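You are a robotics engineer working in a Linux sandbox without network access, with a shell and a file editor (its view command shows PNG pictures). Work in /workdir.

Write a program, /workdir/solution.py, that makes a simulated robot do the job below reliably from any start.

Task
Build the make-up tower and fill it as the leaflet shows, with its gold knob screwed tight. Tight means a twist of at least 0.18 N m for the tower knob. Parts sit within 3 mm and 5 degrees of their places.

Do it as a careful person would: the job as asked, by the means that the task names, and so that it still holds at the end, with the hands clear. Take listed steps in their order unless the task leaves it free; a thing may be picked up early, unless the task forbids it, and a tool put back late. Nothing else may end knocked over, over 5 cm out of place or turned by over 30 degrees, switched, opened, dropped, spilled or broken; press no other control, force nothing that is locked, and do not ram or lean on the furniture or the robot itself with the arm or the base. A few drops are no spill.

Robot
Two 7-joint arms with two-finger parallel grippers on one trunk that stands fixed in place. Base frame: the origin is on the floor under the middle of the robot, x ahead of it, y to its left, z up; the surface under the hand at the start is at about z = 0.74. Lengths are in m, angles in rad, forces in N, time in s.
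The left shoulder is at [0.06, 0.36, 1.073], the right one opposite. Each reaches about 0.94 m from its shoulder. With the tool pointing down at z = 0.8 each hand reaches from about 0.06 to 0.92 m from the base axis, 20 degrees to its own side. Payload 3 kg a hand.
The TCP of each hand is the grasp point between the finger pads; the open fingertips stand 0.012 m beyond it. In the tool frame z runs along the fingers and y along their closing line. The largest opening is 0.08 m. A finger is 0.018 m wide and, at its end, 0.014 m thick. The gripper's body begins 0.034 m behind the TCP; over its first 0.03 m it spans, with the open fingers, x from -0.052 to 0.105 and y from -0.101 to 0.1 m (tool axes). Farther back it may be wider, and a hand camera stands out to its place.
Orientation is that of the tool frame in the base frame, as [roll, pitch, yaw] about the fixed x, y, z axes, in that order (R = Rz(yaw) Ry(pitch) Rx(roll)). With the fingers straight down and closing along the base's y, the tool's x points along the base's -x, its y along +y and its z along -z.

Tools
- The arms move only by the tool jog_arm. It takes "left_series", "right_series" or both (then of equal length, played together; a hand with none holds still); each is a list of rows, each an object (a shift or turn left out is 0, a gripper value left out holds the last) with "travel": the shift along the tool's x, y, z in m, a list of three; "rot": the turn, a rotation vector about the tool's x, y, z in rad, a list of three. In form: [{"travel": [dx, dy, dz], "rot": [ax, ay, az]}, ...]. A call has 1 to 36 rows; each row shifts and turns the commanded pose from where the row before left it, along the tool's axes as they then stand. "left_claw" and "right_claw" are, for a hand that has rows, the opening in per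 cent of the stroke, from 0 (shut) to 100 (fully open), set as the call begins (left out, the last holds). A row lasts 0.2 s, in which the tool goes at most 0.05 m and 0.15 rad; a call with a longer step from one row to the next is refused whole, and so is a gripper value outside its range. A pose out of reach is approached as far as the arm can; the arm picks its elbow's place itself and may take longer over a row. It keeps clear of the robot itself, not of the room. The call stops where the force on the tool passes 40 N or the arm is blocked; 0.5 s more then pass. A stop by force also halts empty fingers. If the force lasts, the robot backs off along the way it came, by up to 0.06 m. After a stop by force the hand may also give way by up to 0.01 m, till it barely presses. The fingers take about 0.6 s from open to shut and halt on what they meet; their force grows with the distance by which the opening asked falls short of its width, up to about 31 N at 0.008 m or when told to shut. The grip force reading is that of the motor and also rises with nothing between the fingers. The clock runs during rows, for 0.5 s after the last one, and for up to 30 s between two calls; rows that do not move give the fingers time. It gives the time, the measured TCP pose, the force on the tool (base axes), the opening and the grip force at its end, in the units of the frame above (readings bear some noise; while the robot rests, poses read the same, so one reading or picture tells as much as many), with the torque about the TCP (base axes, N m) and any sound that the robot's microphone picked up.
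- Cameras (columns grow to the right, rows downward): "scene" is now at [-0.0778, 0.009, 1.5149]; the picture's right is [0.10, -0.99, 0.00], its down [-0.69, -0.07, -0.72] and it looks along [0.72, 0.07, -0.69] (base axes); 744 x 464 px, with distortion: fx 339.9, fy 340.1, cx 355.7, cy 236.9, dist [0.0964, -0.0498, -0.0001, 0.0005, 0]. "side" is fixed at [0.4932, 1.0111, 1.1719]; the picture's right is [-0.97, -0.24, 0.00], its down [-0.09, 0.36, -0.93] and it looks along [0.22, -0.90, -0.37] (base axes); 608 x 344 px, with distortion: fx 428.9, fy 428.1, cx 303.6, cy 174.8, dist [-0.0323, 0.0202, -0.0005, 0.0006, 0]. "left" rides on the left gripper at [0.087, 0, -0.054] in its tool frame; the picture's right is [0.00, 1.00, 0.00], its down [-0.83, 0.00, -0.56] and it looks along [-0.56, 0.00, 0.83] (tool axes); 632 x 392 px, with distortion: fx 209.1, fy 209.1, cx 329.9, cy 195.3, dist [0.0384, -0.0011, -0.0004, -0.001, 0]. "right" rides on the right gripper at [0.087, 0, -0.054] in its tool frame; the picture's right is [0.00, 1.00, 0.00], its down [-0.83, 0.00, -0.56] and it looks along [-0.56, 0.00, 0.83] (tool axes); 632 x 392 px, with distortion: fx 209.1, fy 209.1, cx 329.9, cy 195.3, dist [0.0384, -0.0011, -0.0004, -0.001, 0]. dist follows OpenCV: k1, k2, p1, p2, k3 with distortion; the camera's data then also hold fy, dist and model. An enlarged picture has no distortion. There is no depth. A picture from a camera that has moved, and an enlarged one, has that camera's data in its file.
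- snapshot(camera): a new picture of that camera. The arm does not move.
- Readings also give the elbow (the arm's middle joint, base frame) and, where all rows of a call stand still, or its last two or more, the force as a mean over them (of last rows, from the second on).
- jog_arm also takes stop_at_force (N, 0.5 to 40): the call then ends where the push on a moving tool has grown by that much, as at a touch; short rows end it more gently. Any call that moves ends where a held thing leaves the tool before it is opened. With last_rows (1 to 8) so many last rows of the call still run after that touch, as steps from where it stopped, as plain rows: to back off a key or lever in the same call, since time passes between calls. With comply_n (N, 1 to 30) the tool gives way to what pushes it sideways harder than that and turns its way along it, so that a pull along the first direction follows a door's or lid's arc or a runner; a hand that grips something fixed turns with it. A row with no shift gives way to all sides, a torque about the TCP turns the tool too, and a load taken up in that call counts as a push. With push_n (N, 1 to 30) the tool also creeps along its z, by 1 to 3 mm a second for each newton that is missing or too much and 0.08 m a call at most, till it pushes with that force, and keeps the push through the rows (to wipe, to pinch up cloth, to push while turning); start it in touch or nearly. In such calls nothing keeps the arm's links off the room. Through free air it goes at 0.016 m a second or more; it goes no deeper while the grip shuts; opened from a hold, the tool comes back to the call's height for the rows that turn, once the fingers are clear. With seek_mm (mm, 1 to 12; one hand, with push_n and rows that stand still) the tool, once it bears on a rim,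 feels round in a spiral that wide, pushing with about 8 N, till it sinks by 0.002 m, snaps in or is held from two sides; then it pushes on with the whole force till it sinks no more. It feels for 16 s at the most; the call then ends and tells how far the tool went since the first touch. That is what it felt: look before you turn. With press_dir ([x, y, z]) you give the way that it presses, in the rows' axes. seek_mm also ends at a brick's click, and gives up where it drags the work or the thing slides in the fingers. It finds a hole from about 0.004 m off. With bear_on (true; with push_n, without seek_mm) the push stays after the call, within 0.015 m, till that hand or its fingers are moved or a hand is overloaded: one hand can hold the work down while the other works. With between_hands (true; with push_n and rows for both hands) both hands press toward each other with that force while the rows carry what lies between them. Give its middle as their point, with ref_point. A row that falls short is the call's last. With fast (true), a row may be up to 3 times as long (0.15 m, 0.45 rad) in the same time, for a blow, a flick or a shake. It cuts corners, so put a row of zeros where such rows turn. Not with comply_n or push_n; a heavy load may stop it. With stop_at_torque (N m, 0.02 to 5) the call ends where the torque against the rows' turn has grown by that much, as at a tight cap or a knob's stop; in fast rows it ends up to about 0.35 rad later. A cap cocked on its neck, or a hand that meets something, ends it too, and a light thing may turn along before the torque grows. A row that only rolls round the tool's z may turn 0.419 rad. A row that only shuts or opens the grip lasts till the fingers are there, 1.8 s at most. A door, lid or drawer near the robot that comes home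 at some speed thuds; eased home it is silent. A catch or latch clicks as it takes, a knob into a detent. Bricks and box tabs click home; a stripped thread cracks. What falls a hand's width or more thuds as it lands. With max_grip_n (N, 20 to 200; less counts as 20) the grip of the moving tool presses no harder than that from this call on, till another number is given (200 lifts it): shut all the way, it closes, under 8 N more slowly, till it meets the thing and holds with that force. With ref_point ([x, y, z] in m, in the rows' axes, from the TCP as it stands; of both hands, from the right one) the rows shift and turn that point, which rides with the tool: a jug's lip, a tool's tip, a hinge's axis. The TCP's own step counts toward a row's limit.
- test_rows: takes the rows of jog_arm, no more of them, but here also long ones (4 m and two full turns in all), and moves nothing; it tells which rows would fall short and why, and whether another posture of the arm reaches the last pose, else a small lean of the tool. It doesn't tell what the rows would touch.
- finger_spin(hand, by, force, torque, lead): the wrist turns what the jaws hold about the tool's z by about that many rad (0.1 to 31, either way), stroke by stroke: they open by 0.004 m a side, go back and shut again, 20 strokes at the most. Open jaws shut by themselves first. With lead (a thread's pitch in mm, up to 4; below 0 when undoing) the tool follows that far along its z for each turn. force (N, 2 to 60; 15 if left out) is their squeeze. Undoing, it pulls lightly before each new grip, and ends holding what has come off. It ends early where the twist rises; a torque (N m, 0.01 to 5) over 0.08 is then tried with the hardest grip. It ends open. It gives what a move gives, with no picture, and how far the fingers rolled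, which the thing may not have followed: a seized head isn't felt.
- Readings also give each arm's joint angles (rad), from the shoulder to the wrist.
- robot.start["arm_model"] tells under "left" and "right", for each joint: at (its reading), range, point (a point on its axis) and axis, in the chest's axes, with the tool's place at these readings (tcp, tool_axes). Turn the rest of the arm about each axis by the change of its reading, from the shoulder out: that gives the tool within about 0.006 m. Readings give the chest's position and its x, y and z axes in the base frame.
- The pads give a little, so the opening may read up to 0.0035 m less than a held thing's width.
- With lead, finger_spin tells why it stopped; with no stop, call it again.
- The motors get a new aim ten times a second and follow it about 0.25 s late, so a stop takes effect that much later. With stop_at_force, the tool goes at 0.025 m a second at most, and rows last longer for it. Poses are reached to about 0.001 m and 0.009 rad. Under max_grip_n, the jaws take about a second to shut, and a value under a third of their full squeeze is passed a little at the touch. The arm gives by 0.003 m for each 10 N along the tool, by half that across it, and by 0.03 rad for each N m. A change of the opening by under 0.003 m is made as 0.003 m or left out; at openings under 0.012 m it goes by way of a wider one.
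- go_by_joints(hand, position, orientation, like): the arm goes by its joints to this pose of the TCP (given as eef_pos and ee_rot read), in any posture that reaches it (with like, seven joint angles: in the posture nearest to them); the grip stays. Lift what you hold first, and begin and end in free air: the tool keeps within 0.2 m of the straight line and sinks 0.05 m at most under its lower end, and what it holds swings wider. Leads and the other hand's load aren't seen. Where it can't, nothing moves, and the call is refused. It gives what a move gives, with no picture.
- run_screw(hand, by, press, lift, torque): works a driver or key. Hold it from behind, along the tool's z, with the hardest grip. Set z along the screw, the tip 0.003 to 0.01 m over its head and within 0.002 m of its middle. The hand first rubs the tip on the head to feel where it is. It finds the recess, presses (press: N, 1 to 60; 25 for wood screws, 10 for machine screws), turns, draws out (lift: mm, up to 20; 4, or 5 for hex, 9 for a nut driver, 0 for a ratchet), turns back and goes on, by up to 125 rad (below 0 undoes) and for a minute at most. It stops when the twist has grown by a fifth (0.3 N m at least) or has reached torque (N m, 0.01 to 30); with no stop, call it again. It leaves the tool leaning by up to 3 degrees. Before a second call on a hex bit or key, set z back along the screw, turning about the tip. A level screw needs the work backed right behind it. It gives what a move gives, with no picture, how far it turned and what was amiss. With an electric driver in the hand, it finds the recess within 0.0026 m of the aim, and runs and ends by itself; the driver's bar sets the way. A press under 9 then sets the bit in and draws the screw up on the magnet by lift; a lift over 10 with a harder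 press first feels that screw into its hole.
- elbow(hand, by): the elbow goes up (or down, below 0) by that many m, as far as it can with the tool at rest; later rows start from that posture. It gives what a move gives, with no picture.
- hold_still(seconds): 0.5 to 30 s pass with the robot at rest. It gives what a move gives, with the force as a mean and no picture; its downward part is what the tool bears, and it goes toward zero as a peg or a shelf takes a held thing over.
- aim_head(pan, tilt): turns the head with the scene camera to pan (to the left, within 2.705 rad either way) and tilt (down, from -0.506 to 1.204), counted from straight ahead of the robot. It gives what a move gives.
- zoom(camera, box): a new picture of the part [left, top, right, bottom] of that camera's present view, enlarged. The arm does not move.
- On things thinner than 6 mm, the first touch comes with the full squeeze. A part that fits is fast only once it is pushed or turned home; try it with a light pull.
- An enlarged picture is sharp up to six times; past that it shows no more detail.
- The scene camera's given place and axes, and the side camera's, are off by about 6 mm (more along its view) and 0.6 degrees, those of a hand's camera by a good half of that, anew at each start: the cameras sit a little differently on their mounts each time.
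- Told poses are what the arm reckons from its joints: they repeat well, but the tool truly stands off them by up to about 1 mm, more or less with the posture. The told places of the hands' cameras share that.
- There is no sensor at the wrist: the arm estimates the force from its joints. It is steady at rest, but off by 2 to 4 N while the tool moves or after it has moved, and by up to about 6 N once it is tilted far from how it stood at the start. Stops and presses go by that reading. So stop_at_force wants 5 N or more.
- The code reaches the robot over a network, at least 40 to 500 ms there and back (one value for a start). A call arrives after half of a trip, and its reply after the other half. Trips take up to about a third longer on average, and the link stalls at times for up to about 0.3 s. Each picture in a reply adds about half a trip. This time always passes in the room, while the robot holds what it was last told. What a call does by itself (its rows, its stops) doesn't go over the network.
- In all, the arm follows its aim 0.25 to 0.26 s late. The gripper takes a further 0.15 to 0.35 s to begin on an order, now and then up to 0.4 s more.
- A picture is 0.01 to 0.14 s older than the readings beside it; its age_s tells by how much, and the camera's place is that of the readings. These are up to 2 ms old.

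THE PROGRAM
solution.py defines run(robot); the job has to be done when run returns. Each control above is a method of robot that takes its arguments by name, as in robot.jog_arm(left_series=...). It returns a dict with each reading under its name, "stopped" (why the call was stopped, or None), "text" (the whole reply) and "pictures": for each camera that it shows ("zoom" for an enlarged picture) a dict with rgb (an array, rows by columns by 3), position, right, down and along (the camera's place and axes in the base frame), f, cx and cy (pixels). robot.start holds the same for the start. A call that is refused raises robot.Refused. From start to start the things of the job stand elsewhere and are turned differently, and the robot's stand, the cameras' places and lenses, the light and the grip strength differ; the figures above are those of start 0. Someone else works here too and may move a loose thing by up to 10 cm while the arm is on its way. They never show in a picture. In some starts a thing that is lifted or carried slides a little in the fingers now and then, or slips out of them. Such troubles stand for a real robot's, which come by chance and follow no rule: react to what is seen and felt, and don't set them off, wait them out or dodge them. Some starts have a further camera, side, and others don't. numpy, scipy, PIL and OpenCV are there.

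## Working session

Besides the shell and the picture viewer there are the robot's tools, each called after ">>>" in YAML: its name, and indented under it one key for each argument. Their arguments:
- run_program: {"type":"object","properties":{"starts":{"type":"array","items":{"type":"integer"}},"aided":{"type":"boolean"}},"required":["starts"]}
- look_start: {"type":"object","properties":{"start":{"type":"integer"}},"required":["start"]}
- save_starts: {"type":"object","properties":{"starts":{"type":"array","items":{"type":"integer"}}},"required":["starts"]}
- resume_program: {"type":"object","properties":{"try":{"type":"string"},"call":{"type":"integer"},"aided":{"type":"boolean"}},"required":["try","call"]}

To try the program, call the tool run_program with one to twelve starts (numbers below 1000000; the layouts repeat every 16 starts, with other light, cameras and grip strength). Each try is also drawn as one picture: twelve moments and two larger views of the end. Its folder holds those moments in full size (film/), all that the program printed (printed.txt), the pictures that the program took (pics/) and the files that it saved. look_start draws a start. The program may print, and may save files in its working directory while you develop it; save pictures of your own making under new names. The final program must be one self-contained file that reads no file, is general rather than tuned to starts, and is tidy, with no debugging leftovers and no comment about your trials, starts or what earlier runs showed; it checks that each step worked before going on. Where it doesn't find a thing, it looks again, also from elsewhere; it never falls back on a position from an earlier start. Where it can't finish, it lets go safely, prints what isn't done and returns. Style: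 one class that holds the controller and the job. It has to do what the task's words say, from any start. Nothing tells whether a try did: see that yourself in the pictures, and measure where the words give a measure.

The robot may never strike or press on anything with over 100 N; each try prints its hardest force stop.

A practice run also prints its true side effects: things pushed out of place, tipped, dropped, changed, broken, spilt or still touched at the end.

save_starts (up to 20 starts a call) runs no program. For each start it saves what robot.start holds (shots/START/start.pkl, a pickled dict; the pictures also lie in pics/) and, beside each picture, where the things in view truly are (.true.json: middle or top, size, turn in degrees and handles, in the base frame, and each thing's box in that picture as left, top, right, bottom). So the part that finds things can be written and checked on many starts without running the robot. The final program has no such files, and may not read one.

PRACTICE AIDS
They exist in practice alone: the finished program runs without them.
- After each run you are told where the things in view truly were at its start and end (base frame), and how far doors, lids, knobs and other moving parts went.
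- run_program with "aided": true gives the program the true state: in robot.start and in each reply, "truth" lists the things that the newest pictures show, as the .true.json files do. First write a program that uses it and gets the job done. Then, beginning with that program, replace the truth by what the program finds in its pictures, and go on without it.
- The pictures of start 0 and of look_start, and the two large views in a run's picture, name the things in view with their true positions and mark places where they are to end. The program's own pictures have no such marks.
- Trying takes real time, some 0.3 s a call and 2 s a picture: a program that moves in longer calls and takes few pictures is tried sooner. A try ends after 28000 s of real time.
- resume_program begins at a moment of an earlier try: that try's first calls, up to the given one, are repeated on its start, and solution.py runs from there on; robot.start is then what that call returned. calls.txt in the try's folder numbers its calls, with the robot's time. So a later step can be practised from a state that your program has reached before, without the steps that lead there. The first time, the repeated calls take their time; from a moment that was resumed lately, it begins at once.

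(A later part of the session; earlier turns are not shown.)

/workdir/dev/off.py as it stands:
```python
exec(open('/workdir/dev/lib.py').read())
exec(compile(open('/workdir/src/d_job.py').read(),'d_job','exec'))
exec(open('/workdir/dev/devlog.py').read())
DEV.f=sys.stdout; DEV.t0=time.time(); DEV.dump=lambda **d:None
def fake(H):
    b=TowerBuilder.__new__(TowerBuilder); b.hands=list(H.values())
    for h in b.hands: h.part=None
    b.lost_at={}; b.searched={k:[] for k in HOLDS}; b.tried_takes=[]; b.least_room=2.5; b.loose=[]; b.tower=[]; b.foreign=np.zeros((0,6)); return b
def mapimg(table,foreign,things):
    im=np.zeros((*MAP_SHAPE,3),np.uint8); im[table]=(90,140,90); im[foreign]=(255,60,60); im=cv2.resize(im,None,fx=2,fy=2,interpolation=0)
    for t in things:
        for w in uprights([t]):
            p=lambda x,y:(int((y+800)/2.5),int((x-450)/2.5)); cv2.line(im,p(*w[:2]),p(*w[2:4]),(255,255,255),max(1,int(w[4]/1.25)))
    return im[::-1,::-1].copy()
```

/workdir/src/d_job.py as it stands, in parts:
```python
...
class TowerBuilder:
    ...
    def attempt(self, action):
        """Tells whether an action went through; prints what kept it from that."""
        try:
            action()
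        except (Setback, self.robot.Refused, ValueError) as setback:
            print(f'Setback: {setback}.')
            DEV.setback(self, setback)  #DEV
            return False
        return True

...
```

```bash
cd /workdir && for d in $(ls runs | awk -F_ '$1>="020"'); do n=$(grep -c slipped runs/$d/printed.txt); l=$(tail -1 runs/$d/printed.txt | cut -c1-60); s=$(grep Setback runs/$d/printed.txt | sed 's/Setback: //; s/the //; s/ has slipped out of the fingers./!/' | uniq -c | awk '{$1=$1};1' | tr '\n' ';' | cut -c1-200); if [ -n "$s" ]; then echo "$d | $s | ${l:0:22}"; fi; done; cat dev/drops.py
```

```text
020_start38 | 1 pot!; | The tower is built and
020_start44 | 1 column!;1 column has yet to be stood up.;1 lipstick!; | The tower is built and
021_start0 | 1 base!;1 pot!;1 pot is not where it was.;1 divider!;2 divider is not where it was.;1 fingers did not close on the divider.;4 divider is not where it was.;2 fingers did not close on the divider.;1 div | Not done: 1 x divider 
021_start1 | 1 base!;1 base is not where it was.;1 pot!;1 divider!;10 divider is not where it was.; | Not done: 1 x divider 
021_start2 | 1 base!;1 pot!;1 divider!;12 there is no way to take divider to its place.; | Not done: 3 x divider 
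021_start3 | 1 base!;1 pot!;1 divider!;2 there is no way to take divider to its place.;1 fingers did not close on the divider.;9 there is no way to take divider to its place.; | Not done: 2 x divider 
022_start0 | 1 pot is not where it was.;4 divider!; | Not done: 4 x pot not 
022_start1 | 1 base is not where it was.;1 divider!;1 left hand was stopped on its way down: stopped in row 12 (left hand): the force on the tool changed by as much as was asked; the commanded pose now lies on the | Not done: 4 x pot not 
022_start2 | 2 divider!;1 there is no way to take divider to its place.;1 a pot has been moved.;1 divider!;1 divider is not where it was.;9 no divider is to be seen.; | Not done: 4 x pot not 
022_start3 | 1 divider!;1 divider is not where it was.;1 divider!;10 there is no way to take divider to its place.; | Not done: 4 x pot not 
023_start45 | 1 base!;1 right hand was stopped on its way down: stopped in row 10 (right hand): the force on the tool changed by as much as was asked; the commanded pose now lies on the row's line, as far along as  | The tower is built and
023_start50 | 1 pot!;1 bottle!;1 small tier!; | The tower is built and
024_start4 | 1 pot!;1 a large tier has been moved.;1 column!;1 large tier!;1 bottle!;1 small tier!;1 knob!;1 lipstick!; | Not done: 4 x divider 
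024_start5 | 1 pot!;1 column!;1 large tier!;1 bottle!;10 no bottle is to be seen.; | Not done: 4 x divider 
024_start6 | 1 pot!;1 column!;1 large tier!;1 bottle!;1 small tier!;1 knob!;1 lipstick!; | Not done: 4 x divider 
024_start7 | 1 pot!;1 column!;2 large tier!;1 bottle!;1 small tier!;8 there is no way to take small tier to its place.; | Not done: 4 x divider 
024_start8 | 1 pot is not where it was.;1 pot!;1 column!;1 large tier!;1 bottle!;1 small tier!;1 knob!;1 lipstick!;6 there is no way to take lipstick to its place.; | Not done: 4 x divider 
024_start9 | 1 pot!;1 column!;1 large tier!;1 bottle!;1 small tier!;9 no small tier is to be seen.; | Not done: 4 x divider 
025_start1 | 3 divider!; | Not done: 1 x column n
025_start10 | 3 divider!; | Not done: 1 x column n
025_start11 | 3 divider!;6 there is no way to take divider to its place.; | Not done: 1 x divider 
025_start12 | 1 divider!;8 there is no way to take divider to its place.; | Not done: 3 x divider 
025_start13 | 3 divider!; | Not done: 1 x column n
025_start3 | 1 fingers did not close on the pot.;3 divider!; | Not done: 1 x column n
026_start0 | 2 pot!;1 column!;1 large tier does not go into its place.;2 right hand was stopped on its way: stopped in row 5 (right hand): the arm was blocked; the commanded pose is now the measured one.;6 right h | Not done: 4 x divider 
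026_start11 | 2 pot!;1 column!;7 there is no way to take column to its place.; | Not done: 4 x divider 
026_start14 | 2 pot!;1 column!;1 large tier does not go into its place.; | Not done: 4 x divider 
026_start15 | 2 pot!;1 column!;1 large tier does not go into its place.;3 right hand was stopped on its way: stopped in row 5 (right hand): the arm was blocked; the commanded pose is now the measured one.;5 right h | Not done: 4 x divider 
026_start2 | 1 pot is not where it was.;1 base is not where it was.;2 pot!;1 column!;5 no column is to be seen.; | Not done: 4 x divider 
027_start0 | 1 large tier does not go into its place.;2 large tier is not where it was.; | Not done: 4 x pot not 
027_start14 | 1 large tier is not where it was.;1 large tier does not go into its place.;1 large tier is not where it was.;3 bottle!;1 large tier is not where it was.; | Not done: 4 x pot not 
027_start15 | 1 large tier does not go into its place.;2 large tier is not where it was.;1 bottle does not sit in its place.;1 large tier is not where it was.; | Not done: 4 x pot not 
027_start7 | 1 large tier does not go into its place.;2 large tier is not where it was.; | Not done: 4 x pot not 
028_start51 | 1 pot is not where it was.; | The tower is built and
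028_start52 | 1 pot!;2 divider!;1 bottle!;1 right hand was stopped on its way down: stopped in row 10 (right hand): the force on the tool changed by as much as was asked; the commanded pose now lies on the row's li | Not done: 3 x bottle n
028_start53 | 9 left camera does not see the base where it was.; | The tower is built and
028_start55 | 1 column!;1 pot is not where it was.;10 no column is to be seen.; | Not done: 1 x column n
028_start57 | 1 pot is not where it was.; | The tower is built and
028_start58 | 1 column!;2 pot!;1 divider!;2 bottle!;1 lipstick!;1 no lipstick is to be seen.; | The tower is built and
030_start59 | 1 pot!;1 column!;9 there is no way to take column to its place.; | Not done: 1 x column n
030_start60 | 1 pot is not where it was.; | The tower is built and
030_start61 | 1 base is not where it was.; | The tower is built and
030_start62 | 1 pot is not where it was.; | The tower is built and
030_start64 | 1 base is not where it was.; | The tower is built and
030_start65 | 1 base!;1 base is not where it was.;1 base!;1 divider!;1 small tier!; | The tower is built and
030_start66 | 1 pot is not where it was.; | The tower is built and
030_start68 | 1 left hand was stopped on its way down: stopped in row 9 (left hand): the force on the tool changed by as much as was asked; the commanded pose now lies on the row's line, as far along as the tool go | The tower is built and
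030_start70 | 1 column!;1 left hand was stopped on its way down: stopped in row 9 (left hand): the force on the tool changed by as much as was asked; the commanded pose now lies on the row's line, as far along as t | The tower is built and
031_start11 | 1 column!;4 no column is to be seen.; | Not done: 4 x pot not 
031_start20 | 1 column!;4 there is no way to take column to its place.; | Not done: 4 x pot not 
031_start22 | 5 left camera does not see the base where it was.; | Not done: 1 x base not
031_start27 | 1 column!;1 there is no way to take column to its place.; | Not done: 4 x pot not 
031_start4 | 1 base!;1 column!;3 there is no way to take column to its place.; | Not done: 4 x pot not 
031_start6 | 1 column!;4 there is no way to take column to its place.; | Not done: 4 x pot not 
032_start71 | 1 fingers did not close on the small tier.;9 there is no way to take small tier to its place.; | Not done: 1 x small ti
032_start72 | 1 column!;1 knob does not come tight.; | The tower is built and
032_start73 | 1 lipstick!; | The tower is built and
032_start74 | 1 pot is not where it was.; | The tower is built and
032_start77 | 1 pot!;2 knob!; | The tower is built and
032_start78 | 1 pot is not where it was.; | The tower is built and
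032_start79 | 1 base is not where it was.; | The tower is built and
032_start80 | 2 pot!;1 divider!;1 small tier!;1 knob!; | The tower is built and
032_start81 | 3 pot!;1 divider!;2 lipstick!; | The tower is built and
033_start71 | 1 pot is not where it was.;1 pot!;1 bottle!; | The tower is built and
033_start83 | 1 right hand was stopped on its way down: stopped in row 10 (right hand): the force on the tool changed by as much as was asked; the commanded pose now lies on the row's line, as far along as the tool | Not done: 1 x pot not 
033_start84 | 1 lipstick!; | The tower is built and
033_start85 | 1 base is not where it was.; | The tower is built and
033_start86 | 1 pot!;10 there is no way to take pot to its place.; | Not done: 1 x pot not 
033_start88 | 1 pot!;1 divider does not go into its place.; | The tower is built and
033_start89 | 1 large tier is not where it was.;1 large tier!; | The tower is built and
033_start93 | 1 base is not where it was.; | The tower is built and
041_start86 | 1 pot!; | Not done: 4 x divider 
042_start15 | 1 right hand was stopped on its way down: stopped in row 12 (right hand): the arm was blocked (forearm on something outside); the commanded pose is now the measured one.;1 right hand was stopped on it | Setback: the right han
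042_start8 | 1 small tier is not where it was.; | large tier no plan
044_start100 | 1 base!;1 bottle!;1 lipstick!; | The tower is built and
044_start101 | 3 bottle!; | The tower is built and
044_start102 | 1 knob!;1 lipstick!;1 knob does not sit in its place.; | The tower is built and
044_start103 | 2 pot!;3 divider!;1 column!;1 lipstick!; | Not done: the tiers ar
044_start105 | 3 divider!;7 there is no way to take divider to its place.; | Not done: 2 x divider 
044_start97 | 1 pot!;1 bottle!; | The tower is built and
# dev only: lets parts go in mid air
_bring=TowerBuilder.bring
def _dropping(self,hand,goal,hover,guide=None):
    if not hasattr(self,'rng'):
        self.rng=np.random.default_rng(int(abs(self.robot.start['left_eef_pos'][0])*1e4)+int(self.robot.start['pictures']['left']['rgb'].sum())+DROP_SEED)
        self.drop_at={k:set(self.rng.permutation(COUNTS[k])[:DROP_EACH]) for k in DROP_KINDS}
    kind=hand.part.kind; n=sum(p.kind==kind for p in self.tower)
    if (guide or kind=='base') and n in self.drop_at.get(kind,()):
        self.drop_at[kind].discard(n); r=self.rng.random()
        if r<DROP_OVER or r>0.5+DROP_OVER/2:
            share=self.rng.uniform(0.75,1) if r<DROP_OVER else self.rng.uniform(0,0.3)
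            self.travel(hand,between(hand,hand.aim,goal@inverse(hand.grip),[share])[0])
        else: self.move(hand,[shifted(hand.aim,UP*self.rng.uniform(35,90))])
        DEV.say('NOTE DROP',kind,(hand.tool@hand.grip)[:3,3].round())
        hand.part=None
        self.jog(hand,paced(hand,[hand.aim,shifted(hand.aim,[*self.rng.uniform(-20,20,2),40])],8),hand.hold.opening+6)
        raise Setback(f'the {kind} has slipped out of the fingers')
    return _bring(self,hand,goal,hover,guide)
TowerBuilder.bring=_dropping
DROP_SEED=0; DROP_OVER=0.0; DROP_EACH=1; DROP_KINDS=list(HOLDS)
def only(*kinds):
    global STEPS
    STEPS=[s for s in STEPS if s.kind in kinds]
    if 'small tier' not in kinds: TowerBuilder.inspect=lambda s:None
SHIFT_AT={}
_bring2=TowerBuilder.bring
def _shifting(self,hand,goal,hover,guide=None):
    kind=hand.part.kind
    if guide and SHIFT_AT.get(kind)==sum(p.kind==kind for p in self.tower) and kind not in self.__dict__.setdefault('shifted',[]):
        self.shifted.append(kind); rng=np.random.default_rng(int(self.robot.start['pictures']['left']['rgb'].sum())+len(self.shifted)); base=self.tower[0]
        new=shifted(base.pose@pose_of(rotation=about_z(rng.uniform(-.3,.3))),np.r_[polar(rng.uniform(15,80),rng.uniform(0,TURN)),0])
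        DEV.say('NOTE SHIFT',(new-base.pose)[:3,3]); goal=new@inverse(base.pose)@goal; self.move_thing(base,new)
    return _bring2(self,hand,goal,hover,guide)
TowerBuilder.bring=_shifting
```

```bash
cd /workdir && sed -n 140,320p src/a_shapes.py
```

```text
    corners = [(x0, -half, z), (x1, -half, z), (x1, half, z), (x0, half, z)]
    return np.vstack([line(corners[i], corners[(i + 1) % 4], turn, sign, counts[i % 2]) for i in range(4)])


def peg_edges(z0, z1):
    uprights = [line((7.75, 7.75, z0), (7.75, 7.75, z1), k * QUARTER) for k in range(4)]
    return [rectangle(-8, 8, 8, z0), rectangle(-8, 8, 8, z1), *uprights]


def rounded_corner(side, y):
    a = np.linspace(0.2, 1.37, 5)
    return np.c_[side * (23.2 + 11.8 * np.cos(a)), 0 * a + y, 33.6 + 11.8 * np.sin(a),
                 -side * np.sin(a), 0 * a, np.cos(a), 0 * a]


def surface(solid, step):
    """Samples of a solid's outside as rows of point, normal and area."""
    faces = []
    if solid.round:
        around = cell_centres(0, TURN, min(step / solid.radius, TURN / 12))
        angle, z = lattice(around, cell_centres(solid.z0, solid.z1, step)).T
        slope = (solid.top_radius - solid.radius) / (solid.z1 - solid.z0)
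        radius, slant = solid.radius + slope * (z - solid.z0), np.hypot(1, slope)
        area = TURN * radius * slant * (solid.z1 - solid.z0) / len(z)
        faces.append(np.c_[polar(radius, angle) + solid.at, z, polar(1 / slant, angle), 0 * z - slope / slant, area])
        for outer, level, facing in ((solid.top_radius, solid.z1, 1), (solid.radius, solid.z0, -1)):
            radii = cell_centres(solid.hole, outer, step)
            for radius in radii:
                angle = cell_centres(0, TURN, min(step / radius, TURN / 6))
                area = TURN * radius * (outer - solid.hole) / len(radii) / len(angle)
                faces.append(np.c_[polar(radius, angle) + solid.at, np.tile([level, 0, 0, facing, area], (len(angle), 1))])
        return np.vstack(faces)
    size = solid.high - solid.low
    for axis in range(3):
        for level, facing in ((solid.low[axis], -1), (solid.high[axis], 1)):
            points = lattice(*[[level] if k == axis else cell_centres(solid.low[k], solid.high[k], step) for k in range(3)])
            rest = [*(facing * solid.axes[:, axis]), size.prod() / size[axis] / len(points)]
            faces.append(np.c_[points @ solid.axes.T, np.tile(rest, (len(points), 1))])
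    return np.vstack(faces)


def corners(solid):
    """Points whose convex hull is the solid."""
    if not solid.round:
        return lattice(*zip(solid.low, solid.high)) @ solid.axes.T
    angles = cell_centres(0, TURN, TURN / 24)
    return np.vstack([np.c_[polar(radius, angles) + solid.at, np.full(24, z)]
                      for radius, z in ((solid.radius, solid.z0), (solid.top_radius, solid.z1))])


def blocked(solids, points, eye, skin=0.15):
    """Which of the points the solids hide from the eye; all are in the solids' own frame."""
    rays = eye - points
    rays[np.abs(rays) < 1e-9] = 1e-9
    hidden = np.zeros(len(points), bool)
    for solid in solids:
        if solid.round:
            ends = (np.array([[solid.z0 + skin], [solid.z1 - skin]]) - points[:, 2]) / rays[:, 2]
            first, last = np.maximum(ends.min(0), 0), np.minimum(ends.max(0), 1)
            slope = (solid.top_radius - solid.radius) / (solid.z1 - solid.z0)
            wall, widening = solid.radius - skin + slope * (points[:, 2] - solid.z0), slope * rays[:, 2]
            offset = points[:, :2] - solid.at
            a, b, c = (rays[:, :2] ** 2).sum(1), (offset * rays[:, :2]).sum(1), (offset ** 2).sum(1)
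            nearest = np.clip((wall * widening - b) / (a - widening ** 2 + 1e-12), first, last)
            along = np.array([first, last, nearest])
            squared = (a * along + 2 * b) * along + c
            hit = (last > first) & (squared < (wall + widening * along) ** 2).any(0)
            hidden |= hit & (squared.max(0) > (solid.hole + skin) ** 2) if solid.hole else hit
        else:
            bounds = np.array([[solid.low + skin], [solid.high - skin]])
            ends = (bounds - points @ solid.axes) / (rays @ solid.axes + 1e-12)
            hidden |= np.maximum(ends.min(0).max(1), 0) < np.minimum(ends.max(0).min(1), 1)
    return hidden


def model(solids, edges, period=0.0, step=5.0, shoulders=()):
    """A part's model. period is the turn after which it looks the same again (0: any turn);
    shoulders are a plate's rounded corners as x, z and radius."""
    skin = np.vstack([np.c_[rows, np.full(len(rows), PAINT_INDEX[solid.paint])]
                      for solid in solids for rows in [surface(solid, step)]])
    hull = np.vstack([corners(solid) for solid in solids])
    return Record(solids=solids, edges=np.vstack(edges), skin=skin, hull=hull, period=period, shoulders=shoulders,
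                  paints=sorted({PAINT_INDEX[solid.paint] for solid in solids}),
                  radius=np.linalg.norm(hull[:, :2], axis=1).max(), height=hull[:, 2].max(),
                  centre=UP * np.average(skin[:, 2], weights=skin[:, 6]), mean_area=ConvexHull(hull).area / 4)


AXES = [k * QUARTER for k in range(4)]
RINGS = [polar(66.0, angle + QUARTER / 2) for angle in AXES]
CUPS = [polar(34.6, angle) for angle in AXES]
SLOT_WALLS = np.array([(-5.7, -1.5), (1.5, 5.7)])
RACK_PLACES = [np.array([0, y, 8]) for y in (-52.5, -17.5, 17.5, 52.5)]
# How a divider can stand in a slot: upright, or tipped to either side.
SLOT_STANCES = [np.eye(4)] + [pose_of(6 * UP, rotation_of([angle, 0, 0])) @ pose_of(-5.5 * UP) for angle in (-0.21, 0.21)]

MODELS = {
    'base': model(
        [drum(109.8, 0, 12, 'white'), drum(109.8, 11, 26, 'copper', hole=104), slab((-8, 8), (-8, 8), (12, 32.3), 'white'),
         *[drum(24.7, 12, 18.3, 'white', at, hole=22) for at in RINGS],
         *[slab((27.3, 104), wall, (12, 21), 'white', turn) for turn in AXES for wall in SLOT_WALLS]],
        [circle(109.8, 26), circle(103.6, 12, sign=1), rectangle(-8, 8, 8, 32.3, sign=1),
         *[circle(radius, z, at, sign) for at in RINGS for radius, z, sign in ((24.7, 18.9, 1), (21.75, 17.8, -1))],
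         *[rectangle(27.3, 105, 5.6, 22.2, turn, 1, (12, 2)) for turn in AXES],
         *[rectangle(30.3, 101.7, 2.4, 21, turn, -1, (12, 1)) for turn in AXES]],
        QUARTER, 18),
    'pot': model(
        [drum(21, 0, 28, 'mint', outline=True), drum(21.5, 28, 38.5, 'copper', outline=True),
         drum(21.5, 38.5, 40, 'copper', taper=20)],
        [circle(21, 1.5), circle(21.5, 28), circle(21.5, 38.5), circle(20, 40)], step=7),
    'divider': model(
        [slab((-35, 35), (-1.95, 1.95), (0, 35), 'pink'), slab((-23.2, 23.2), (-1.95, 1.95), (35, 45.4), 'pink')],
        [rows for y in (-1.95, 1.95) for rows in (
            line((-30, y, 45.4), (30, y, 45.4), count=12), line((-40, y, 0), (40, y, 0), count=12),
            line((-35, y, -4), (-35, y, 39), count=9), line((35, y, -4), (35, y, 39), count=9),
            rounded_corner(-1, y), rounded_corner(1, y))] + [line((x, -1.5, 0), (x, 1.5, 0)) for x in (-35, 35)],
        np.pi, 8, [(-23.2, 33.6, 11.8), (23.2, 33.6, 11.8)]),
    'rack': model(
        [slab((-45, 45), (-70, 70), (0, 8), 'wood'),
         *[slab((-39.5, 39.5), y + wall, (8, 17.5), 'wood') for _, y, _ in RACK_PLACES for wall in SLOT_WALLS]],
        [rectangle(-44.9, 44.9, 69.9, 7.9, counts=(12, 18))], np.pi, 14),
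    'column': model(
        [drum(16, 0, 70, 'copper', outline=True), slab((-7.9, 7.9), (-7.9, 7.9), (70, 86.5), 'white')],
        [circle(16, 0.3), circle(16, 70), *peg_edges(70, 86.5)], QUARTER, 7),
    'large tier': model(
        [drum(87.9, 0, 6, 'white'), drum(87.7, 5, 15.3, 'copper', hole=83.4), drum(16, 6, 62, 'copper', outline=True),
         slab((-7.9, 7.9), (-7.9, 7.9), (62, 89.5), 'white'), drum(4, 89.5, 102.5, 'white', outline=True),
         *[drum(16.7, 6, 15.2, 'white', at, hole=14.7) for at in RINGS]],
        [circle(87.7, 15.3), circle(83.4, 6, sign=1), circle(87.9, 0.2), circle(16, 6), circle(16, 62), *peg_edges(62, 89.5),
         *[circle(radius, z, at, sign) for at in RINGS for radius, z, sign in ((16.7, 15.2, 1), (14, 14.2, -1))]],
        QUARTER, 14),
    'bottle': model(
        [drum(13.5, 0, 11, 'brown', outline=True), drum(13.5, 11, 28, 'white', outline=True), drum(13.5, 28, 32, 'brown'),
         drum(13.5, 32, 38, 'brown', taper=8), drum(8, 38, 52, 'white', outline=True), drum(8, 52, 54, 'white', taper=6)],
        [circle(13.5, 1), circle(13.5, 11), circle(13.5, 28), circle(13.5, 32),
         circle(8, 38), circle(8, 52), circle(6, 54)]),
    'small tier': model(
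        [drum(49, 0, 5, 'white'), drum(15, 5, 30, 'copper', outline=True),
         *[drum(13, 5, 15.6, 'copper', at, hole=10.5) for at in CUPS]],
        [circle(49, 5, sign=1), circle(15, 5), circle(15, 30), rectangle(-8.35, 8.35, 8.35, 30, sign=-1),
         *[circle(radius, z, at) for at in CUPS for radius, z in ((13, 15.6), (13, 5), (10.5, 5), (10.5, 14.9))]],
        QUARTER, 8),
    'knob': model(
        [drum(14.7, 0, 17.5, 'gold', outline=True), drum(14.7, 17.5, 22, 'gold', taper=11)],
        [circle(14.7, 1.4), circle(11, 22)]),
    'lipstick': model(
        [drum(9.8, 0, 25, 'black', outline=True), drum(10, 25, 28.7, 'gold'), drum(10, 28.7, 66, 'black', outline=True),
         drum(10, 66, 68, 'black', taper=8)],
        [circle(9.8, 0.5), circle(10, 25), circle(10, 28.7), circle(10, 66), circle(8, 68)]),
}


def placed(solid, pose):
    """A solid after a shift and a turn about the vertical."""
    if solid.round:
        *at, z = apply(pose, np.r_[solid.at, 0])
        return drum(solid.radius, solid.z0 + z, solid.z1 + z, solid.paint, at, solid.hole, solid.top_radius, solid.outline)
    turn = heading(pose) + heading(solid.axes)
    by = pose[:3, 3] @ about_z(turn)
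    return slab(*zip(solid.low + by, solid.high + by), solid.paint, turn)


def assembly(parts, period):
    """One model of several upright parts, each given as its model and its pose."""
    solids = [placed(solid, pose) for shape, pose in parts for solid in shape.solids]
    edges = [np.c_[apply(pose, shape.edges[:, :3]), shape.edges[:, 3:6] @ pose[:3, :3].T, shape.edges[:, 6]]
             for shape, pose in parts]
    return model(solids, edges, period, 14)


def loaded_rack(places):
    """The model of the rack with dividers in these of its places."""
    dividers = [(MODELS['divider'], pose_of(place)) for place in places]
    return assembly([(MODELS['rack'], np.eye(4)), *dividers], TURN if len(places) % len(RACK_PLACES) else np.pi)


def hand_solids(gap):
    """What of a hand its own camera sees, in the tool frame."""
    half = gap / 2
    fingers = [slab((-width, width), sorted((side * (half + inner), side * (half + outer))), zs, 'black')
               for side in (-1, 1) for width, inner, outer, zs in ((9.5, -0.3, 15, (-9, 10.5)), (11.5, 1, 28, (-40, -5)))]
    return [*fingers, slab((-34, 34), (-104, 104), (-100, -33), 'white')]
```

```bash
cd /workdir && nproc && free -g && cat dev/rl.py dev/t49.py && python -c "import mujoco" ; python -c "import pybullet"; which gcc g++ cc
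```

```text
2
               total        used        free      shared  buff/cache   available
Mem:               3           0           3           0           0           3
Swap:              0           0           0
exec(open('/workdir/dev/off.py').read())
import glob,json,os
from PIL import Image
class Run:
    def __init__(s,name):
        s.d=glob.glob(f'/workdir/runs/{name}')[0]; s.L=[]; f=open(s.d+'/fits.pkl','rb')
        while True:
            try: s.L.append(pickle.load(f))
            except Exception: break
        calls=[l.split() for l in open(s.d+'/calls.txt')]; z=[int(c[0]) for c in calls if c and c[0].isdigit() and 'zoom' in c]
        pics=sorted(glob.glob(s.d+'/pics/*_zoom.png'),key=lambda p:int(os.path.basename(p).split('_')[0])); s.pic=dict(zip(z,pics)); s.H=newhands()
    def view(s,d):
        h=s.H[d['hand']]; h.mount=d['mount']; h.table_colour=d['colour']; h.tool=d['tool']; h.gap=d['gap']; rgb=np.array(Image.open(s.pic[d['call']]).convert('RGB'))
        v=make_view(dict(rgb=rgb,f=d['focal'],cx=d['centre'][0]+.5,cy=d['centre'][1]+.5,call=d['call']),h); v.rgb=rgb; return v
    def at(s,call,tag=None): return [e for e in s.L if e['call']==call and tag in(None,e['tag'])][0]
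    def show(s,e,i=-1,r=16):
        v=s.view(e['views'][i]); t=make_thing(e['kind'],e['pose']); im=v.rgb.copy()
        P,T,sg=edge_samples(v,t.model,t.pose,[make_thing(*o) for o in e['others']])
        if len(P)>3:
            for u,h in zip(project(v,P)[0],edge_equations(v,P,T,sg,0.5)[3]): cv2.circle(im,tuple(np.round(u*16).astype(int)),r,(0,200,255) if h else (255,0,0),-1,cv2.LINE_AA,4)
        return im
exec(open('/workdir/dev/t10.py').read().split("if __name__")[0])
if 'old' in sys.argv:
    def arm_points(hand, tool, points):
        wrist = wrist_of(hand, tool)[0]
        return np.vstack([apply(tool, points), wrist + lattice((-50, 0, 50), (-50, 0, 50), [-65])])
DEV.say=lambda *a:None
def sim(name):
    r=Run(name); b=fake(r.H); e=[e for e in r.L if e['tag']=='survey'][0]; m=[e for e in r.L if e['tag']=='map'][0]
    b.loose=[make_thing(*t) for t in e['loose']]; b.table=m['table']; b.free_cells=m['table']&~m['foreign']; b.foreign=foreign_uprights(m['foreign']|beyond_table_ends(m['table']))
    b.margins=USUAL_MARGINS; out=[]
    def tag(p,s):
        t=np.arccos(-(p.take@p.grip)[2,2]); out.append(p.thing.kind[:3]+p.hand.name[0].upper()+s+(f'~{t:.1f}' if t>.05 else '')+('!' if b.margins is TIGHT_MARGINS else '')+('DRAG' if p.hold in (PINCH,RAKE) else ''))
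    def carry(p):
        tag(p,'>'); p.thing.pose=p.put
        if p.thing in b.tower: b.tower.remove(p.thing); b.loose.append(p.thing); out.append('OUT!!')
    def pick(p): tag(p,''); b.cur=p.thing
    def put(hand,goal,step): b.cur.pose=goal; b.join(b.cur,b.part(step.parent))
    b.carry_to_table=carry; b.pick=pick; b.put_in_tower=put
    try:
        b.set_base()
        while step:=next(filter(b.open_places,STEPS),None): b.add(step)
    except Setback as ex: out.append(f'FAIL {ex}')
    return name[4:]+' '+' '.join(x for x in out if len(x)>4)
from multiprocessing import Pool
names=[os.path.basename(d) for d in sorted(glob.glob('/workdir/runs/03[23]_*'))]
with Pool(os.cpu_count()) as p:
    for l in p.imap(sim,names): print(l,flush=True)Traceback (most recent call last):
  File "<string>", line 1, in <module>
    import pybullet
ModuleNotFoundError: No module named 'pybullet'
which: no gcc in (/usr/local/sbin:/usr/local/bin:/usr/sbin:/usr/bin:/sbin:/bin)
which: no g++ in (/usr/local/sbin:/usr/local/bin:/usr/sbin:/usr/bin:/sbin:/bin)
which: no cc in (/usr/local/sbin:/usr/local/bin:/usr/sbin:/usr/bin:/sbin:/bin)
```

```bash
cd /workdir && python -c "import mujoco; print(mujoco.__version__)"; cat dev/off.py; grep -n "NOTE twists\|NOTE inspect" runs/044_*/log.txt | cut -c1-200
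```

```text
3.10.0
exec(open('/workdir/dev/lib.py').read())
exec(compile(open('/workdir/src/d_job.py').read(),'d_job','exec'))
exec(open('/workdir/dev/devlog.py').read())
DEV.f=sys.stdout; DEV.t0=time.time(); DEV.dump=lambda **d:None
def fake(H):
    b=TowerBuilder.__new__(TowerBuilder); b.hands=list(H.values())
    for h in b.hands: h.part=None
    b.lost_at={}; b.searched={k:[] for k in HOLDS}; b.tried_takes=[]; b.least_room=2.5; b.loose=[]; b.tower=[]; b.foreign=np.zeros((0,6)); return b
def mapimg(table,foreign,things):
    im=np.zeros((*MAP_SHAPE,3),np.uint8); im[table]=(90,140,90); im[foreign]=(255,60,60); im=cv2.resize(im,None,fx=2,fy=2,interpolation=0)
    for t in things:
        for w in uprights([t]):
            p=lambda x,y:(int((y+800)/2.5),int((x-450)/2.5)); cv2.line(im,p(*w[:2]),p(*w[2:4]),(255,255,255),max(1,int(w[4]/1.25)))
    return im[::-1,::-1].copy()
runs/044_start100/log.txt:559:[666 1368] NOTE twists [-3.74 -3.59] base [658.12  32.88 740.05] -90.09
runs/044_start100/log.txt:576:[686 1412] NOTE twists [0.43 0.33] base [658.02  32.79 739.93] -90.00
runs/044_start100/log.txt:757:[921 1843] NOTE twists [0.92 0.17] base [658.03  32.89 739.51] -90.05
runs/044_start100/log.txt:758:[921 1843] NOTE inspect bas53 pot8 pot-7 pot5 pot-8 div20 div68 div59 div54 col0 lar80 bot61 bot51 bot58 bot56 sma62 kno50 lip27 lip38 lip44 lip34
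runs/044_start101/log.txt:706:[897 1962] NOTE twists [-4.39 -3.56] base [662.53  -2.02 739.79] 90.12
runs/044_start101/log.txt:723:[917 2007] NOTE twists [-0.01  0.19] base [662.72  -1.91 739.82] 90.13
runs/044_start101/log.txt:815:[1027 2179] NOTE twists [-0.81 -0.17] base [662.78  -2.08 739.77] 90.08
runs/044_start101/log.txt:816:[1027 2179] NOTE inspect bas39 pot-4 pot-16 pot-8 pot-16 div20 div37 div41 div35 col9 lar78 bot55 bot46 bot55 bot55 sma52 kno40 lip33 lip-6 lip29 lip39
runs/044_start102/log.txt:598:[718 1345] NOTE twists [-6.21 -5.89] base [656.98  32.34 740.08] -90.10
runs/044_start102/log.txt:618:[744 1424] NOTE twists [-5.82 -5.66] base [656.59  32.31 739.51] -90.38
runs/044_start102/log.txt:631:[761 1456] NOTE twists [0.03 0.16] base [656.7   32.48 739.45] -90.41
runs/044_start102/log.txt:723:[871 1616] NOTE twists [-0.07 -0.37] base [656.64  32.57 739.93] -90.44
runs/044_start102/log.txt:724:[871 1616] NOTE inspect bas55 pot3 pot-8 pot-4 pot-13 div23 div76 div60 div66 col3 lar84 bot67 bot64 bot57 bot64 sma46 kno37 lip15 lip20 lip-4 lip42
runs/044_start103/log.txt:730:[910 2078] NOTE twists [-3.08 -2.85] base [657.61  92.69 739.22] -90.12
runs/044_start103/log.txt:747:[930 2124] NOTE twists [0.28 0.07] base [657.82  92.97 739.4 ] -90.20
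runs/044_start103/log.txt:862:[1070 2359] NOTE twists [ 0.13 -5.36] base [657.57  92.88 739.24] -90.17
runs/044_start103/log.txt:863:[1070 2359] NOTE inspect bas47 pot4 pot-3 pot-7 pot-10 div11 div78 div60 div66 col8 lar81 bot53 bot71 bot55 bot55 sma42 kno52 lip-1 lip7 lip14 lip-2
runs/044_start104/log.txt:516:[578 1157] NOTE twists [-5.84 -5.8 ] base [667.49  12.16 739.47] 89.80
runs/044_start104/log.txt:529:[595 1193] NOTE twists [0.52 0.3 ] base [667.51  12.28 739.88] 89.74
runs/044_start104/log.txt:622:[705 1379] NOTE twists [0.34 0.31] base [667.41  12.22 739.6 ] 89.76
runs/044_start104/log.txt:623:[705 1379] NOTE inspect bas45 pot-3 pot5 pot-5 pot-16 div23 div82 div66 div70 col5 lar84 bot58 bot64 bot56 bot61 sma56 kno27 lip22 lip29 lip18 lip32
runs/044_start94/log.txt:466:[521 1133] NOTE twists [-6.49 -6.22] base [722.23  -2.01 739.65] -90.31
runs/044_start94/log.txt:483:[541 1184] NOTE twists [0.14 0.36] base [722.28  -1.98 739.98] -90.31
runs/044_start94/log.txt:577:[650 1382] NOTE twists [0.2  0.48] base [722.3   -2.08 739.91] -90.36
runs/044_start94/log.txt:578:[650 1382] NOTE inspect bas37 pot3 pot-9 pot-15 pot1 div17 div43 div18 div31 col10 lar81 bot60 bot62 bot63 bot61 sma63 kno47 lip44 lip32 lip35 lip37
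runs/044_start95/log.txt:469:[537 1043] NOTE twists [-5.99 -5.43] base [687.23  16.88 739.02] -89.50
runs/044_start95/log.txt:486:[557 1089] NOTE twists [0.69 0.77] base [687.24  16.82 739.03] -89.50
runs/044_start95/log.txt:583:[668 1256] NOTE twists [-0.63 -0.09] base [687.26  17.03 739.38] -88.79
runs/044_start95/log.txt:584:[668 1256] NOTE inspect bas49 pot-5 pot1 pot-6 pot-15 div17 div78 div71 div58 col2 lar81 bot51 bot67 bot53 bot52 sma50 kno23 lip17 lip13 lip23 lip7
runs/044_start96/log.txt:486:[558 1211] NOTE twists [-5.84 -5.42] base [657.43  57.6  739.68] -90.10
runs/044_start96/log.txt:499:[575 1250] NOTE twists [0.51 0.29] base [657.45  57.46 739.3 ] -90.18
runs/044_start96/log.txt:592:[684 1448] NOTE twists [-0.52  0.08] base [657.42  57.51 739.21] -90.11
runs/044_start96/log.txt:593:[684 1448] NOTE inspect bas47 pot-4 pot-10 pot7 pot-10 div21 div66 div58 div63 col6 lar81 bot63 bot55 bot54 bot56 sma61 kno41 lip34 lip42 lip52 lip32
runs/044_start97/log.txt:527:[622 1419] NOTE twists [-3.32 -3.34] base [667.57 -12.22 739.49] 90.01
runs/044_start97/log.txt:540:[639 1456] NOTE twists [0.2  0.34] base [667.69 -12.01 739.78] 90.07
runs/044_start97/log.txt:628:[744 1636] NOTE twists [0.31 0.83] base [667.67 -11.88 739.7 ] 90.00
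runs/044_start97/log.txt:629:[744 1636] NOTE inspect bas36 pot-3 pot-18 pot-9 pot-13 div14 div37 div33 div37 col6 lar79 bot54 bot54 bot43 bot56 sma55 kno33 lip18 lip39 lip28 lip35
runs/044_start98/log.txt:461:[518 1012] NOTE twists [-4.36 -3.36] base [673.02  32.77 740.01] -89.96
runs/044_start98/log.txt:474:[535 1047] NOTE twists [0.69 0.43] base [672.94  32.96 740.  ] -90.00
runs/044_start98/log.txt:567:[644 1221] NOTE twists [0.76 0.83] base [673.17  32.93 739.73] -89.97
runs/044_start98/log.txt:568:[644 1221] NOTE inspect bas50 pot8 pot-3 pot4 pot-12 div15 div76 div63 div71 col11 lar83 bot60 bot66 bot55 bot67 sma66 kno31 lip41 lip20 lip49 lip26
runs/044_start99/log.txt:472:[528 1041] NOTE twists [-6.9  -6.65] base [672.92  -7.44 740.06] 90.07
runs/044_start99/log.txt:485:[545 1078] NOTE twists [1.08 0.39] base [673.02  -7.43 739.97] 90.08
runs/044_start99/log.txt:574:[651 1243] NOTE twists [-1.69 -1.22] base [672.88  -7.27 739.91] 92.25
runs/044_start99/log.txt:575:[651 1243] NOTE inspect bas38 pot-28 pot1 pot-13 pot-22 div20 div33 div23 div52 col1 lar79 bot47 bot51 bot52 bot45 sma56 kno36 lip35 lip-1 lip32 lip39
```

```bash
cd /workdir && sed -n 1,330p src/b_vision.py
```

```text
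# ------------------------------------------------------------------ pictures

def make_view(picture, hand):
    """A picture of a hand's camera, with the tool's pose and opening at that moment."""
    return Record(hand=hand, tool=hand.tool, gap=hand.gap, paints=None,
                  image=cv2.GaussianBlur(picture['rgb'].astype(np.float32), (0, 0), 0.8),
                  focal=picture['f'], centre=np.array([picture['cx'], picture['cy']]) - 0.5)


def camera_of(view):
    return view.tool @ view.hand.mount


def project(view, points):
    """Pixels and depths of points; those behind the camera land far outside the picture."""
    seen = apply(inverse(camera_of(view)), points)
    depth = np.maximum(seen[..., 2], 1e-3)
    return seen[..., :2] / depth[..., None] * view.focal + view.centre, depth


def inside(view, pixels, border=0):
    rows, columns = view.image.shape[:2]
    return ((pixels >= border) & (pixels <= [columns - 1 - border, rows - 1 - border])).all(-1)


def lookup(view, table, pixels, layers=Ellipsis):
    """The entries of a per-pixel table at the pixels, which are kept within the picture."""
    rows, columns = view.image.shape[:2]
    index = np.clip(pixels + 0.5, 0, [columns - 1, rows - 1]).astype(int)
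    return table[index[..., 1], index[..., 0], layers]


def paints_of(view):
    """For each pixel and paint: 1 where the colour is that paint's, down to -1 where it is not."""
    if view.paints is None:
        red, green, blue = np.moveaxis(np.log((view.image + 6) / (view.hand.table_colour + 6)), -1, 0)
        features = (red + green + blue) / 3, red - green, green - blue
        layers = []
        for ranges in PAINTS.values():
            miss = sum((np.clip(value, *span) - value) ** 2 / scale ** 2
                       for value, span, scale in zip(features, ranges, (0.2, 0.05, 0.05)))
            layers.append(2 * np.exp(-miss) - 1)
        view.paints = np.stack(layers, -1).astype(np.float32)
    return view.paints


def coverage(view, solid, pose, grow):
    """The box of the picture round a solid, and in it 2 within grow (mm) of its outline and else 1 where it is."""
    pixels, depth = project(view, apply(pose, corners(solid)))
    margin = int(grow * view.focal / depth.mean()) if depth.min() > 5 else -np.inf
    low, high = np.clip([pixels.min(0) - margin - 1, pixels.max(0) + margin + 2], 0, view.image.shape[1::-1]).astype(int)
    cover = np.zeros(np.maximum(high - low, 0)[::-1], np.uint8)
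    if cover.size:
        outlines = [cv2.convexHull(np.float32(pixels - low))]
        if solid.round and solid.hole:
            rims = project(view, apply(pose, corners(drum(solid.hole, solid.z0, solid.z1, None, solid.at))))[0] - low
            outlines.append(cv2.intersectConvexConvex(*[cv2.convexHull(np.float32(rim)) for rim in np.split(rims, 2)])[1])
        for outline, filling in zip(outlines, (1, 0)):
            if outline is not None and np.isfinite(outline).all():
                cv2.fillConvexPoly(cover, np.int32(outline + 0.5), filling)
                cv2.polylines(cover, [np.int32(outline + 0.5)], True, 2, 1 + 2 * margin)
    return np.s_[low[1]:high[1], low[0]:high[0]], cover


def hand_mask(view):
    """The pixels that the camera's own hand covers."""
    mask = np.zeros(view.image.shape[:2], bool)
    for solid in hand_solids(view.gap):
        box, cover = coverage(view, solid, view.tool, 1.5)
        mask[box] |= cover > 0
    return mask


def own_hand(view):
    return hand_solids(view.gap), view.tool


def body_of(thing):
    return thing.model.solids, thing.pose


def unhidden(view, points, bodies):
    """Which points none of the bodies hides from the view."""
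    seen, eye = np.ones(len(points), bool), camera_of(view)[:3, 3]
    for solids, pose in bodies:
        back = inverse(pose)
        seen[seen] = ~blocked(solids, apply(back, points[seen]), apply(back, eye))
    return seen


def visible(view, points, bodies):
    """Which points lie in the picture and are hidden neither by the bodies nor by the hand."""
    seen = inside(view, project(view, points)[0], 4)
    seen[seen] = unhidden(view, points[seen], [own_hand(view), *bodies])
    return seen


def in_front(view, shape, pose, others):
    """The bodies of those other things that may hide some of a part from this view."""
    eye = camera_of(view)[:3, 3]

    def cone(model_, pose_):
        ray = apply(pose_, UP * model_.height / 2) - eye
        length = np.linalg.norm(ray)
        return ray / length, np.arcsin(min(1, np.hypot(model_.radius, model_.height / 2) / length))

    ray, spread = cone(shape, pose)
    cones = [cone(other.model, other.pose) for other in others]
    return [body_of(other) for other, (other_ray, other_spread) in zip(others, cones)
            if np.arccos(np.clip(ray @ other_ray, -1, 1)) < spread + other_spread]


# ------------------------------------------------------------------ fitting a model's edges

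def grazing_points(centre, radius, eye):
    """Where the eye's rays touch a circle."""
    toward = eye - centre
    spread = np.arccos(min(1, radius / max(np.hypot(*toward), 1e-6)))
    return centre + polar(radius, np.arctan2(toward[1], toward[0]) + np.array([-spread, spread]))


def edge_samples(view, shape, pose, others):
    """The points, tangents and signs of a part's edges that the view shows."""
    eye = apply(inverse(pose), camera_of(view)[:3, 3])
    rows = [shape.edges]
    for solid in shape.solids:
        if solid.outline:
            rows += [line((x, y, solid.z0), (x, y, solid.z1), count=3 + int((solid.z1 - solid.z0) / 5))
                     for x, y in grazing_points(solid.at, solid.radius, eye[:2])]
    for *centre, radius in shape.shoulders:
        rows += [line((x, -1.5, z), (x, 1.5, z)) for x, z in grazing_points(np.array(centre), radius, eye[::2])]
    rows = np.vstack(rows)
    points = apply(pose, rows[:, :3])
    seen = visible(view, points, [(shape.solids, pose), *in_front(view, shape, pose, others)])
    return points[seen], rows[seen, 3:6] @ pose[:3, :3].T, rows[seen, 6]


def edges_in_picture(view, points, tangents):
    """The pixels of edge samples, their normals in the picture and the pixels to a millimetre there."""
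    pixels, depth = project(view, points)
    along = project(view, points + 0.1 * tangents)[0] - pixels
    normals = along[:, ::-1] * [1, -1] / (np.linalg.norm(along, axis=1, keepdims=True) + 1e-9)
    return pixels, normals, view.focal / np.median(depth)


def edge_slopes(view, pixels, normals, signs, reach):
    """The picture's slope along each sample's normal, in half pixels out to reach on both sides."""
    steps = np.arange(-round(reach) - 1.5, round(reach) + 1.51, 0.5)
    across = normals[:, None] * steps[None, :, None]
    profile = 0
    for aside in (-1.5, 0, 1.5):
        at = ((pixels + aside * normals[:, ::-1] * [-1, 1])[:, None] + across).astype(np.float32)
        profile = profile + cv2.remap(view.image, at, None, cv2.INTER_CUBIC, borderMode=cv2.BORDER_REPLICATE) / 3
    change = profile[:, 2:] - profile[:, :-2]
    return steps[1:-1], np.linalg.norm(change, axis=2) * (change.sum(2) * signs[:, None] >= 0)


def common_shift(view, pixels, normals, signs, reach):
    """The shift in the picture, up to reach pixels, that lays most of the samples onto edges."""
    steps, slope = edge_slopes(view, pixels, normals, signs, reach)
    spacing = max(1.0, reach / 12)
    merit = cv2.blur(np.sqrt(np.minimum(slope, 40)).astype(np.float32), (1 + 2 * int(spacing), 1))
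    axis = np.arange(-int(reach / spacing), int(reach / spacing) + 1) * spacing
    shifts = lattice(axis, axis)
    shifts = shifts[np.linalg.norm(shifts, axis=1) <= reach]
    index = np.round(2 * (shifts @ normals.T - steps[0])).astype(int)
    return shifts[merit[np.arange(len(pixels)), index].sum(1).argmax()]


def nearest_edges(view, pixels, normals, signs, reach):
    """For each sample, the offset along its normal to the likeliest edge, and that edge's contrast."""
    steps, slope = edge_slopes(view, pixels, normals, signs, reach)
    before, middle, after, steps = slope[:, :-2], slope[:, 1:-1], slope[:, 2:], steps[1:-1]
    peaks = (middle >= after) & (middle > before) & (middle > 3)
    merit = peaks * np.sqrt(middle) * np.exp(-0.5 * (steps / (0.6 * reach)) ** 2)
    best = np.arange(len(pixels)), merit.argmax(1)
    bend = np.minimum(before[best] - 2 * middle[best] + after[best], -1e-6)
    return steps[best[1]] + 0.25 * np.clip((before[best] - after[best]) / bend, -1, 1), middle[best] * peaks[best]


def edge_equations(view, points, tangents, signs, reach):
    """Matches edge samples within reach (mm). Gives how each match's offset (pixels) changes with a
    shift of its point, the offsets, their weights and whether each sample lies on an edge."""
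    pixels, normals, scale = edges_in_picture(view, points, tangents)
    shift = common_shift(view, pixels, normals, signs, min(reach * scale, 90)) if reach > 2 else np.zeros(2)
    play = np.clip(min(reach, 2) * scale, 2, 20)
    own, contrast = nearest_edges(view, pixels + shift, normals, signs, play)
    offsets = own + normals @ shift
    in_camera = np.c_[normals * view.focal, -((pixels - view.centre) * normals).sum(1)] / project(view, points)[1][:, None]
    weights = 4 * np.minimum(contrast / 15, 1) / (1 + (own / (0.3 * play)) ** 2)
    on_edge = (contrast > 0) & (np.abs(offsets) < max(1.0, 0.35 * scale))
    return in_camera @ camera_of(view)[:3, :3].T, offsets, weights, on_edge


def twist_rows(gradients, points, pose):
    """How the offsets change with a shift and a turn of the points, in the axes of the pose."""
    return np.hstack([gradients @ pose[:3, :3], np.cross(points - pose[:3, 3], gradients) @ pose[:3, :3]])


def twisted(pose, twist):
    return pose @ pose_of(twist[:3], rotation_of(twist[3:]))


def fit_edges(shape, pose, views, others, freedom, reaches=(3, 2, 1.2, 0.7, 0.5), frame=None):
    """Moves a model onto the edges in the views. freedom is the expected spread of the shift and the
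    turn in the axes of frame (the base's, at the part). Gives the pose, the share of the visible
    edge samples that lie on edges, and their number."""
    frame = pose_of(pose[:3, 3]) if frame is None else frame
    relative, twist = inverse(frame) @ pose, np.zeros(6)
    stiffness = 1 / (np.array(freedom, float) + 1e-6) ** 2
    on_edge = []
    for reach in reaches:
        matrix, vector, on_edge = np.diag(stiffness), -stiffness * twist, []
        for view in views:
            points, tangents, signs = edge_samples(view, shape, pose, others)
            if len(points) > 3:
                gradients, offsets, weights, hits = edge_equations(view, points, tangents, signs, reach)
                rows = twist_rows(gradients, points, twisted(frame, twist))
                matrix, vector = matrix + rows.T @ (rows * weights[:, None]), vector + rows.T @ (weights * offsets)
                on_edge += list(hits)
        twist = twist + np.linalg.solve(matrix, vector)
        pose = twisted(frame, twist) @ relative
    return Record(pose=pose, support=np.mean(on_edge) if on_edge else 0.0, count=len(on_edge))


def best_supported(fits):
    return max(fits, key=lambda fit: fit.support)


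def finger_edges(view):
    """The outline of the two dark pads, but for their gripping sides."""
    rows = []
    for side in (-1, 1):
        inner, outer = side * (view.gap / 2 + 1), side * (view.gap / 2 + 9.5)
        rows += [line((8.8, inner, 9.4), (8.8, outer - side, 9.4), sign=side, count=8),
                 line((8.8, outer, 9.4), (8.8, outer, -5.7), sign=side, count=12),
                 line((-8.8, outer - 2 * side, -5.55), (-8.8, inner, -5.55), sign=side, count=6)]
    rows = np.vstack(rows)
    return apply(view.tool, rows[:, :3]), rows[:, 3:6] @ view.tool[:3, :3].T, rows[:, 6]


def fit_mount(hand, mount, finger_views, views, shape, pose):
    """Finds how a hand's camera sits, beginning at this mount, from the pads and from one part seen from
    several sides; the arm's own small error is left free for each side. Gives the mount, the part's
    pose and the least share of edge samples that lie on edges in a view."""
    spread = [5, 5, 5, 0.008, 0.008, 0.008, 10, 10, 2, 0.001, 0.001, 0.1] + [0.25] * 3 * len(views)
    stiffness, state = 1 / np.array(spread) ** 2, np.zeros(len(spread))
    hand.mount, error = mount, inverse(hand.told_mount) @ mount
    state[:6] = *error[:3, 3], *vector_of(error[:3, :3])
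    for reach in (10, 6, 3, 2, 1.2, 0.7, 0.5, 0.5):
        matrix, vector, support = np.diag(stiffness), -stiffness * state, []
        for i, view in enumerate([*views, *finger_views]):
            own = slice(12 + 3 * i, 15 + 3 * i)
            part = shifted(twisted(pose, state[6:12]), state[own]) if i < len(views) else None
            points, tangents, signs = finger_edges(view) if part is None else edge_samples(view, shape, part, [])
            if len(points) < 4:
                continue
            gradients, offsets, weights, hits = edge_equations(view, points, tangents, signs, reach)
            rows = np.zeros((len(points), len(state)))
            rows[:, :6] = -twist_rows(gradients, points, camera_of(view))
            if part is not None:
                rows[:, 6:12], rows[:, own] = twist_rows(gradients, points, part), gradients
            matrix, vector = matrix + rows.T @ (rows * weights[:, None]), vector + rows.T @ (weights * offsets)
            support.append(hits.mean())
        state = state + np.linalg.solve(matrix, vector)
        hand.mount = twisted(hand.told_mount, state[:6])
    return Record(mount=hand.mount, pose=twisted(pose, state[6:12]), support=min(support))


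def rough_mount(hand, finger_views):
    """Shifts hand.mount so that it lays the pads' outlines best onto the views."""
    samples = [finger_edges(view) for view in finger_views]

    def merit(shift):
        hand.mount, total = hand.told_mount @ pose_of(shift), 0
        for view, (points, tangents, signs) in zip(finger_views, samples):
            pixels, normals, scale = edges_in_picture(view, points, tangents)
            total += np.sqrt(edge_slopes(view, pixels, normals, signs, scale)[1].max(1)).sum()
        return total

    sideways, along = np.arange(-10, 10.1, 2), np.arange(-18, 18.1, 3)
    hand.mount = hand.told_mount @ pose_of(max(lattice(sideways, sideways, along), key=merit))


# ------------------------------------------------------------------ finding parts by their colours

def table_colour(views):
    """The colour that most of the work area has in these views."""
    spots = lattice(np.arange(560, 950, 10.0), np.arange(-500, 500, 10.0), [TABLE_Z])
    colours = np.vstack([lookup(view, view.image, project(view, spots[visible(view, spots, [])])[0]) for view in views])
    tints = np.diff(np.log(colours + 6), axis=1)
    common = np.median(tints, axis=0)
    for width in (0.08, 0.05, 0.03):
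        alike = np.linalg.norm(tints - common, axis=1) < width
        common = tints[alike].mean(0)
    return colours[alike].mean(0)


def skin_samples(view, shape, pose, others=()):
    """The visible points of a part's surface, their paints and the area that each shows to the view."""
    points, normals = apply(pose, shape.skin[:, :3]), shape.skin[:, 3:6] @ pose[:3, :3].T
    rays = camera_of(view)[:3, 3] - points
    areas = shape.skin[:, 6] * (normals * rays).sum(1) / np.linalg.norm(rays, axis=1)
    seen = areas > 0.2 * shape.skin[:, 6]
    bodies = [(shape.solids, pose), *in_front(view, shape, pose, others)]
    seen[seen] = unhidden(view, (points + 0.3 * normals)[seen], bodies)
    return points[seen], shape.skin[seen, 7].astype(int), areas[seen]


def explained(view, things):
    """A mask of the pixels that the hand covers or that may well show one of the things. It holds
    the height below which something more may be hidden there, and 0 at all other pixels."""
    tops, expected = np.zeros(view.image.shape[:2], np.float32), np.zeros(view.image.shape[:2], np.uint16)
    solids = [(apply(thing.pose, corners(solid))[:, 2], solid, thing.pose)
              for thing in things for solid in thing.model.solids]
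    for heights, solid, pose in sorted(solids, key=lambda entry: entry[0].max()):
        box, cover = coverage(view, solid, pose, 1.5)
        expected[box][(cover == 1) & (tops[box] < heights.min() + 1)] = 0
        expected[box][cover > 0] |= 1 << PAINT_INDEX[solid.paint] | 1 << PAINT_INDEX[IN_SHADE.get(solid.paint, solid.paint)]
        tops[box][cover > 0] = heights.max()
    covered = tops > 0
    colours, is_own = paints_of(view)[covered], (expected[covered][:, None] >> np.arange(len(PAINTS), dtype=np.uint16)) & 1
    own, foreign = (np.where(is_own == wanted, colours, -1)[:, PAINT_INDEX['table'] + 1:].max(1) for wanted in (1, 0))
    tops[covered] = np.where(foreign > np.maximum(0.3, own + 0.3), 0, np.where(own > 0.5, tops[covered], np.inf))
    return np.where(hand_mask(view), np.inf, tops)


def matches_at(view, mask, points, table, layers=Ellipsis):
```

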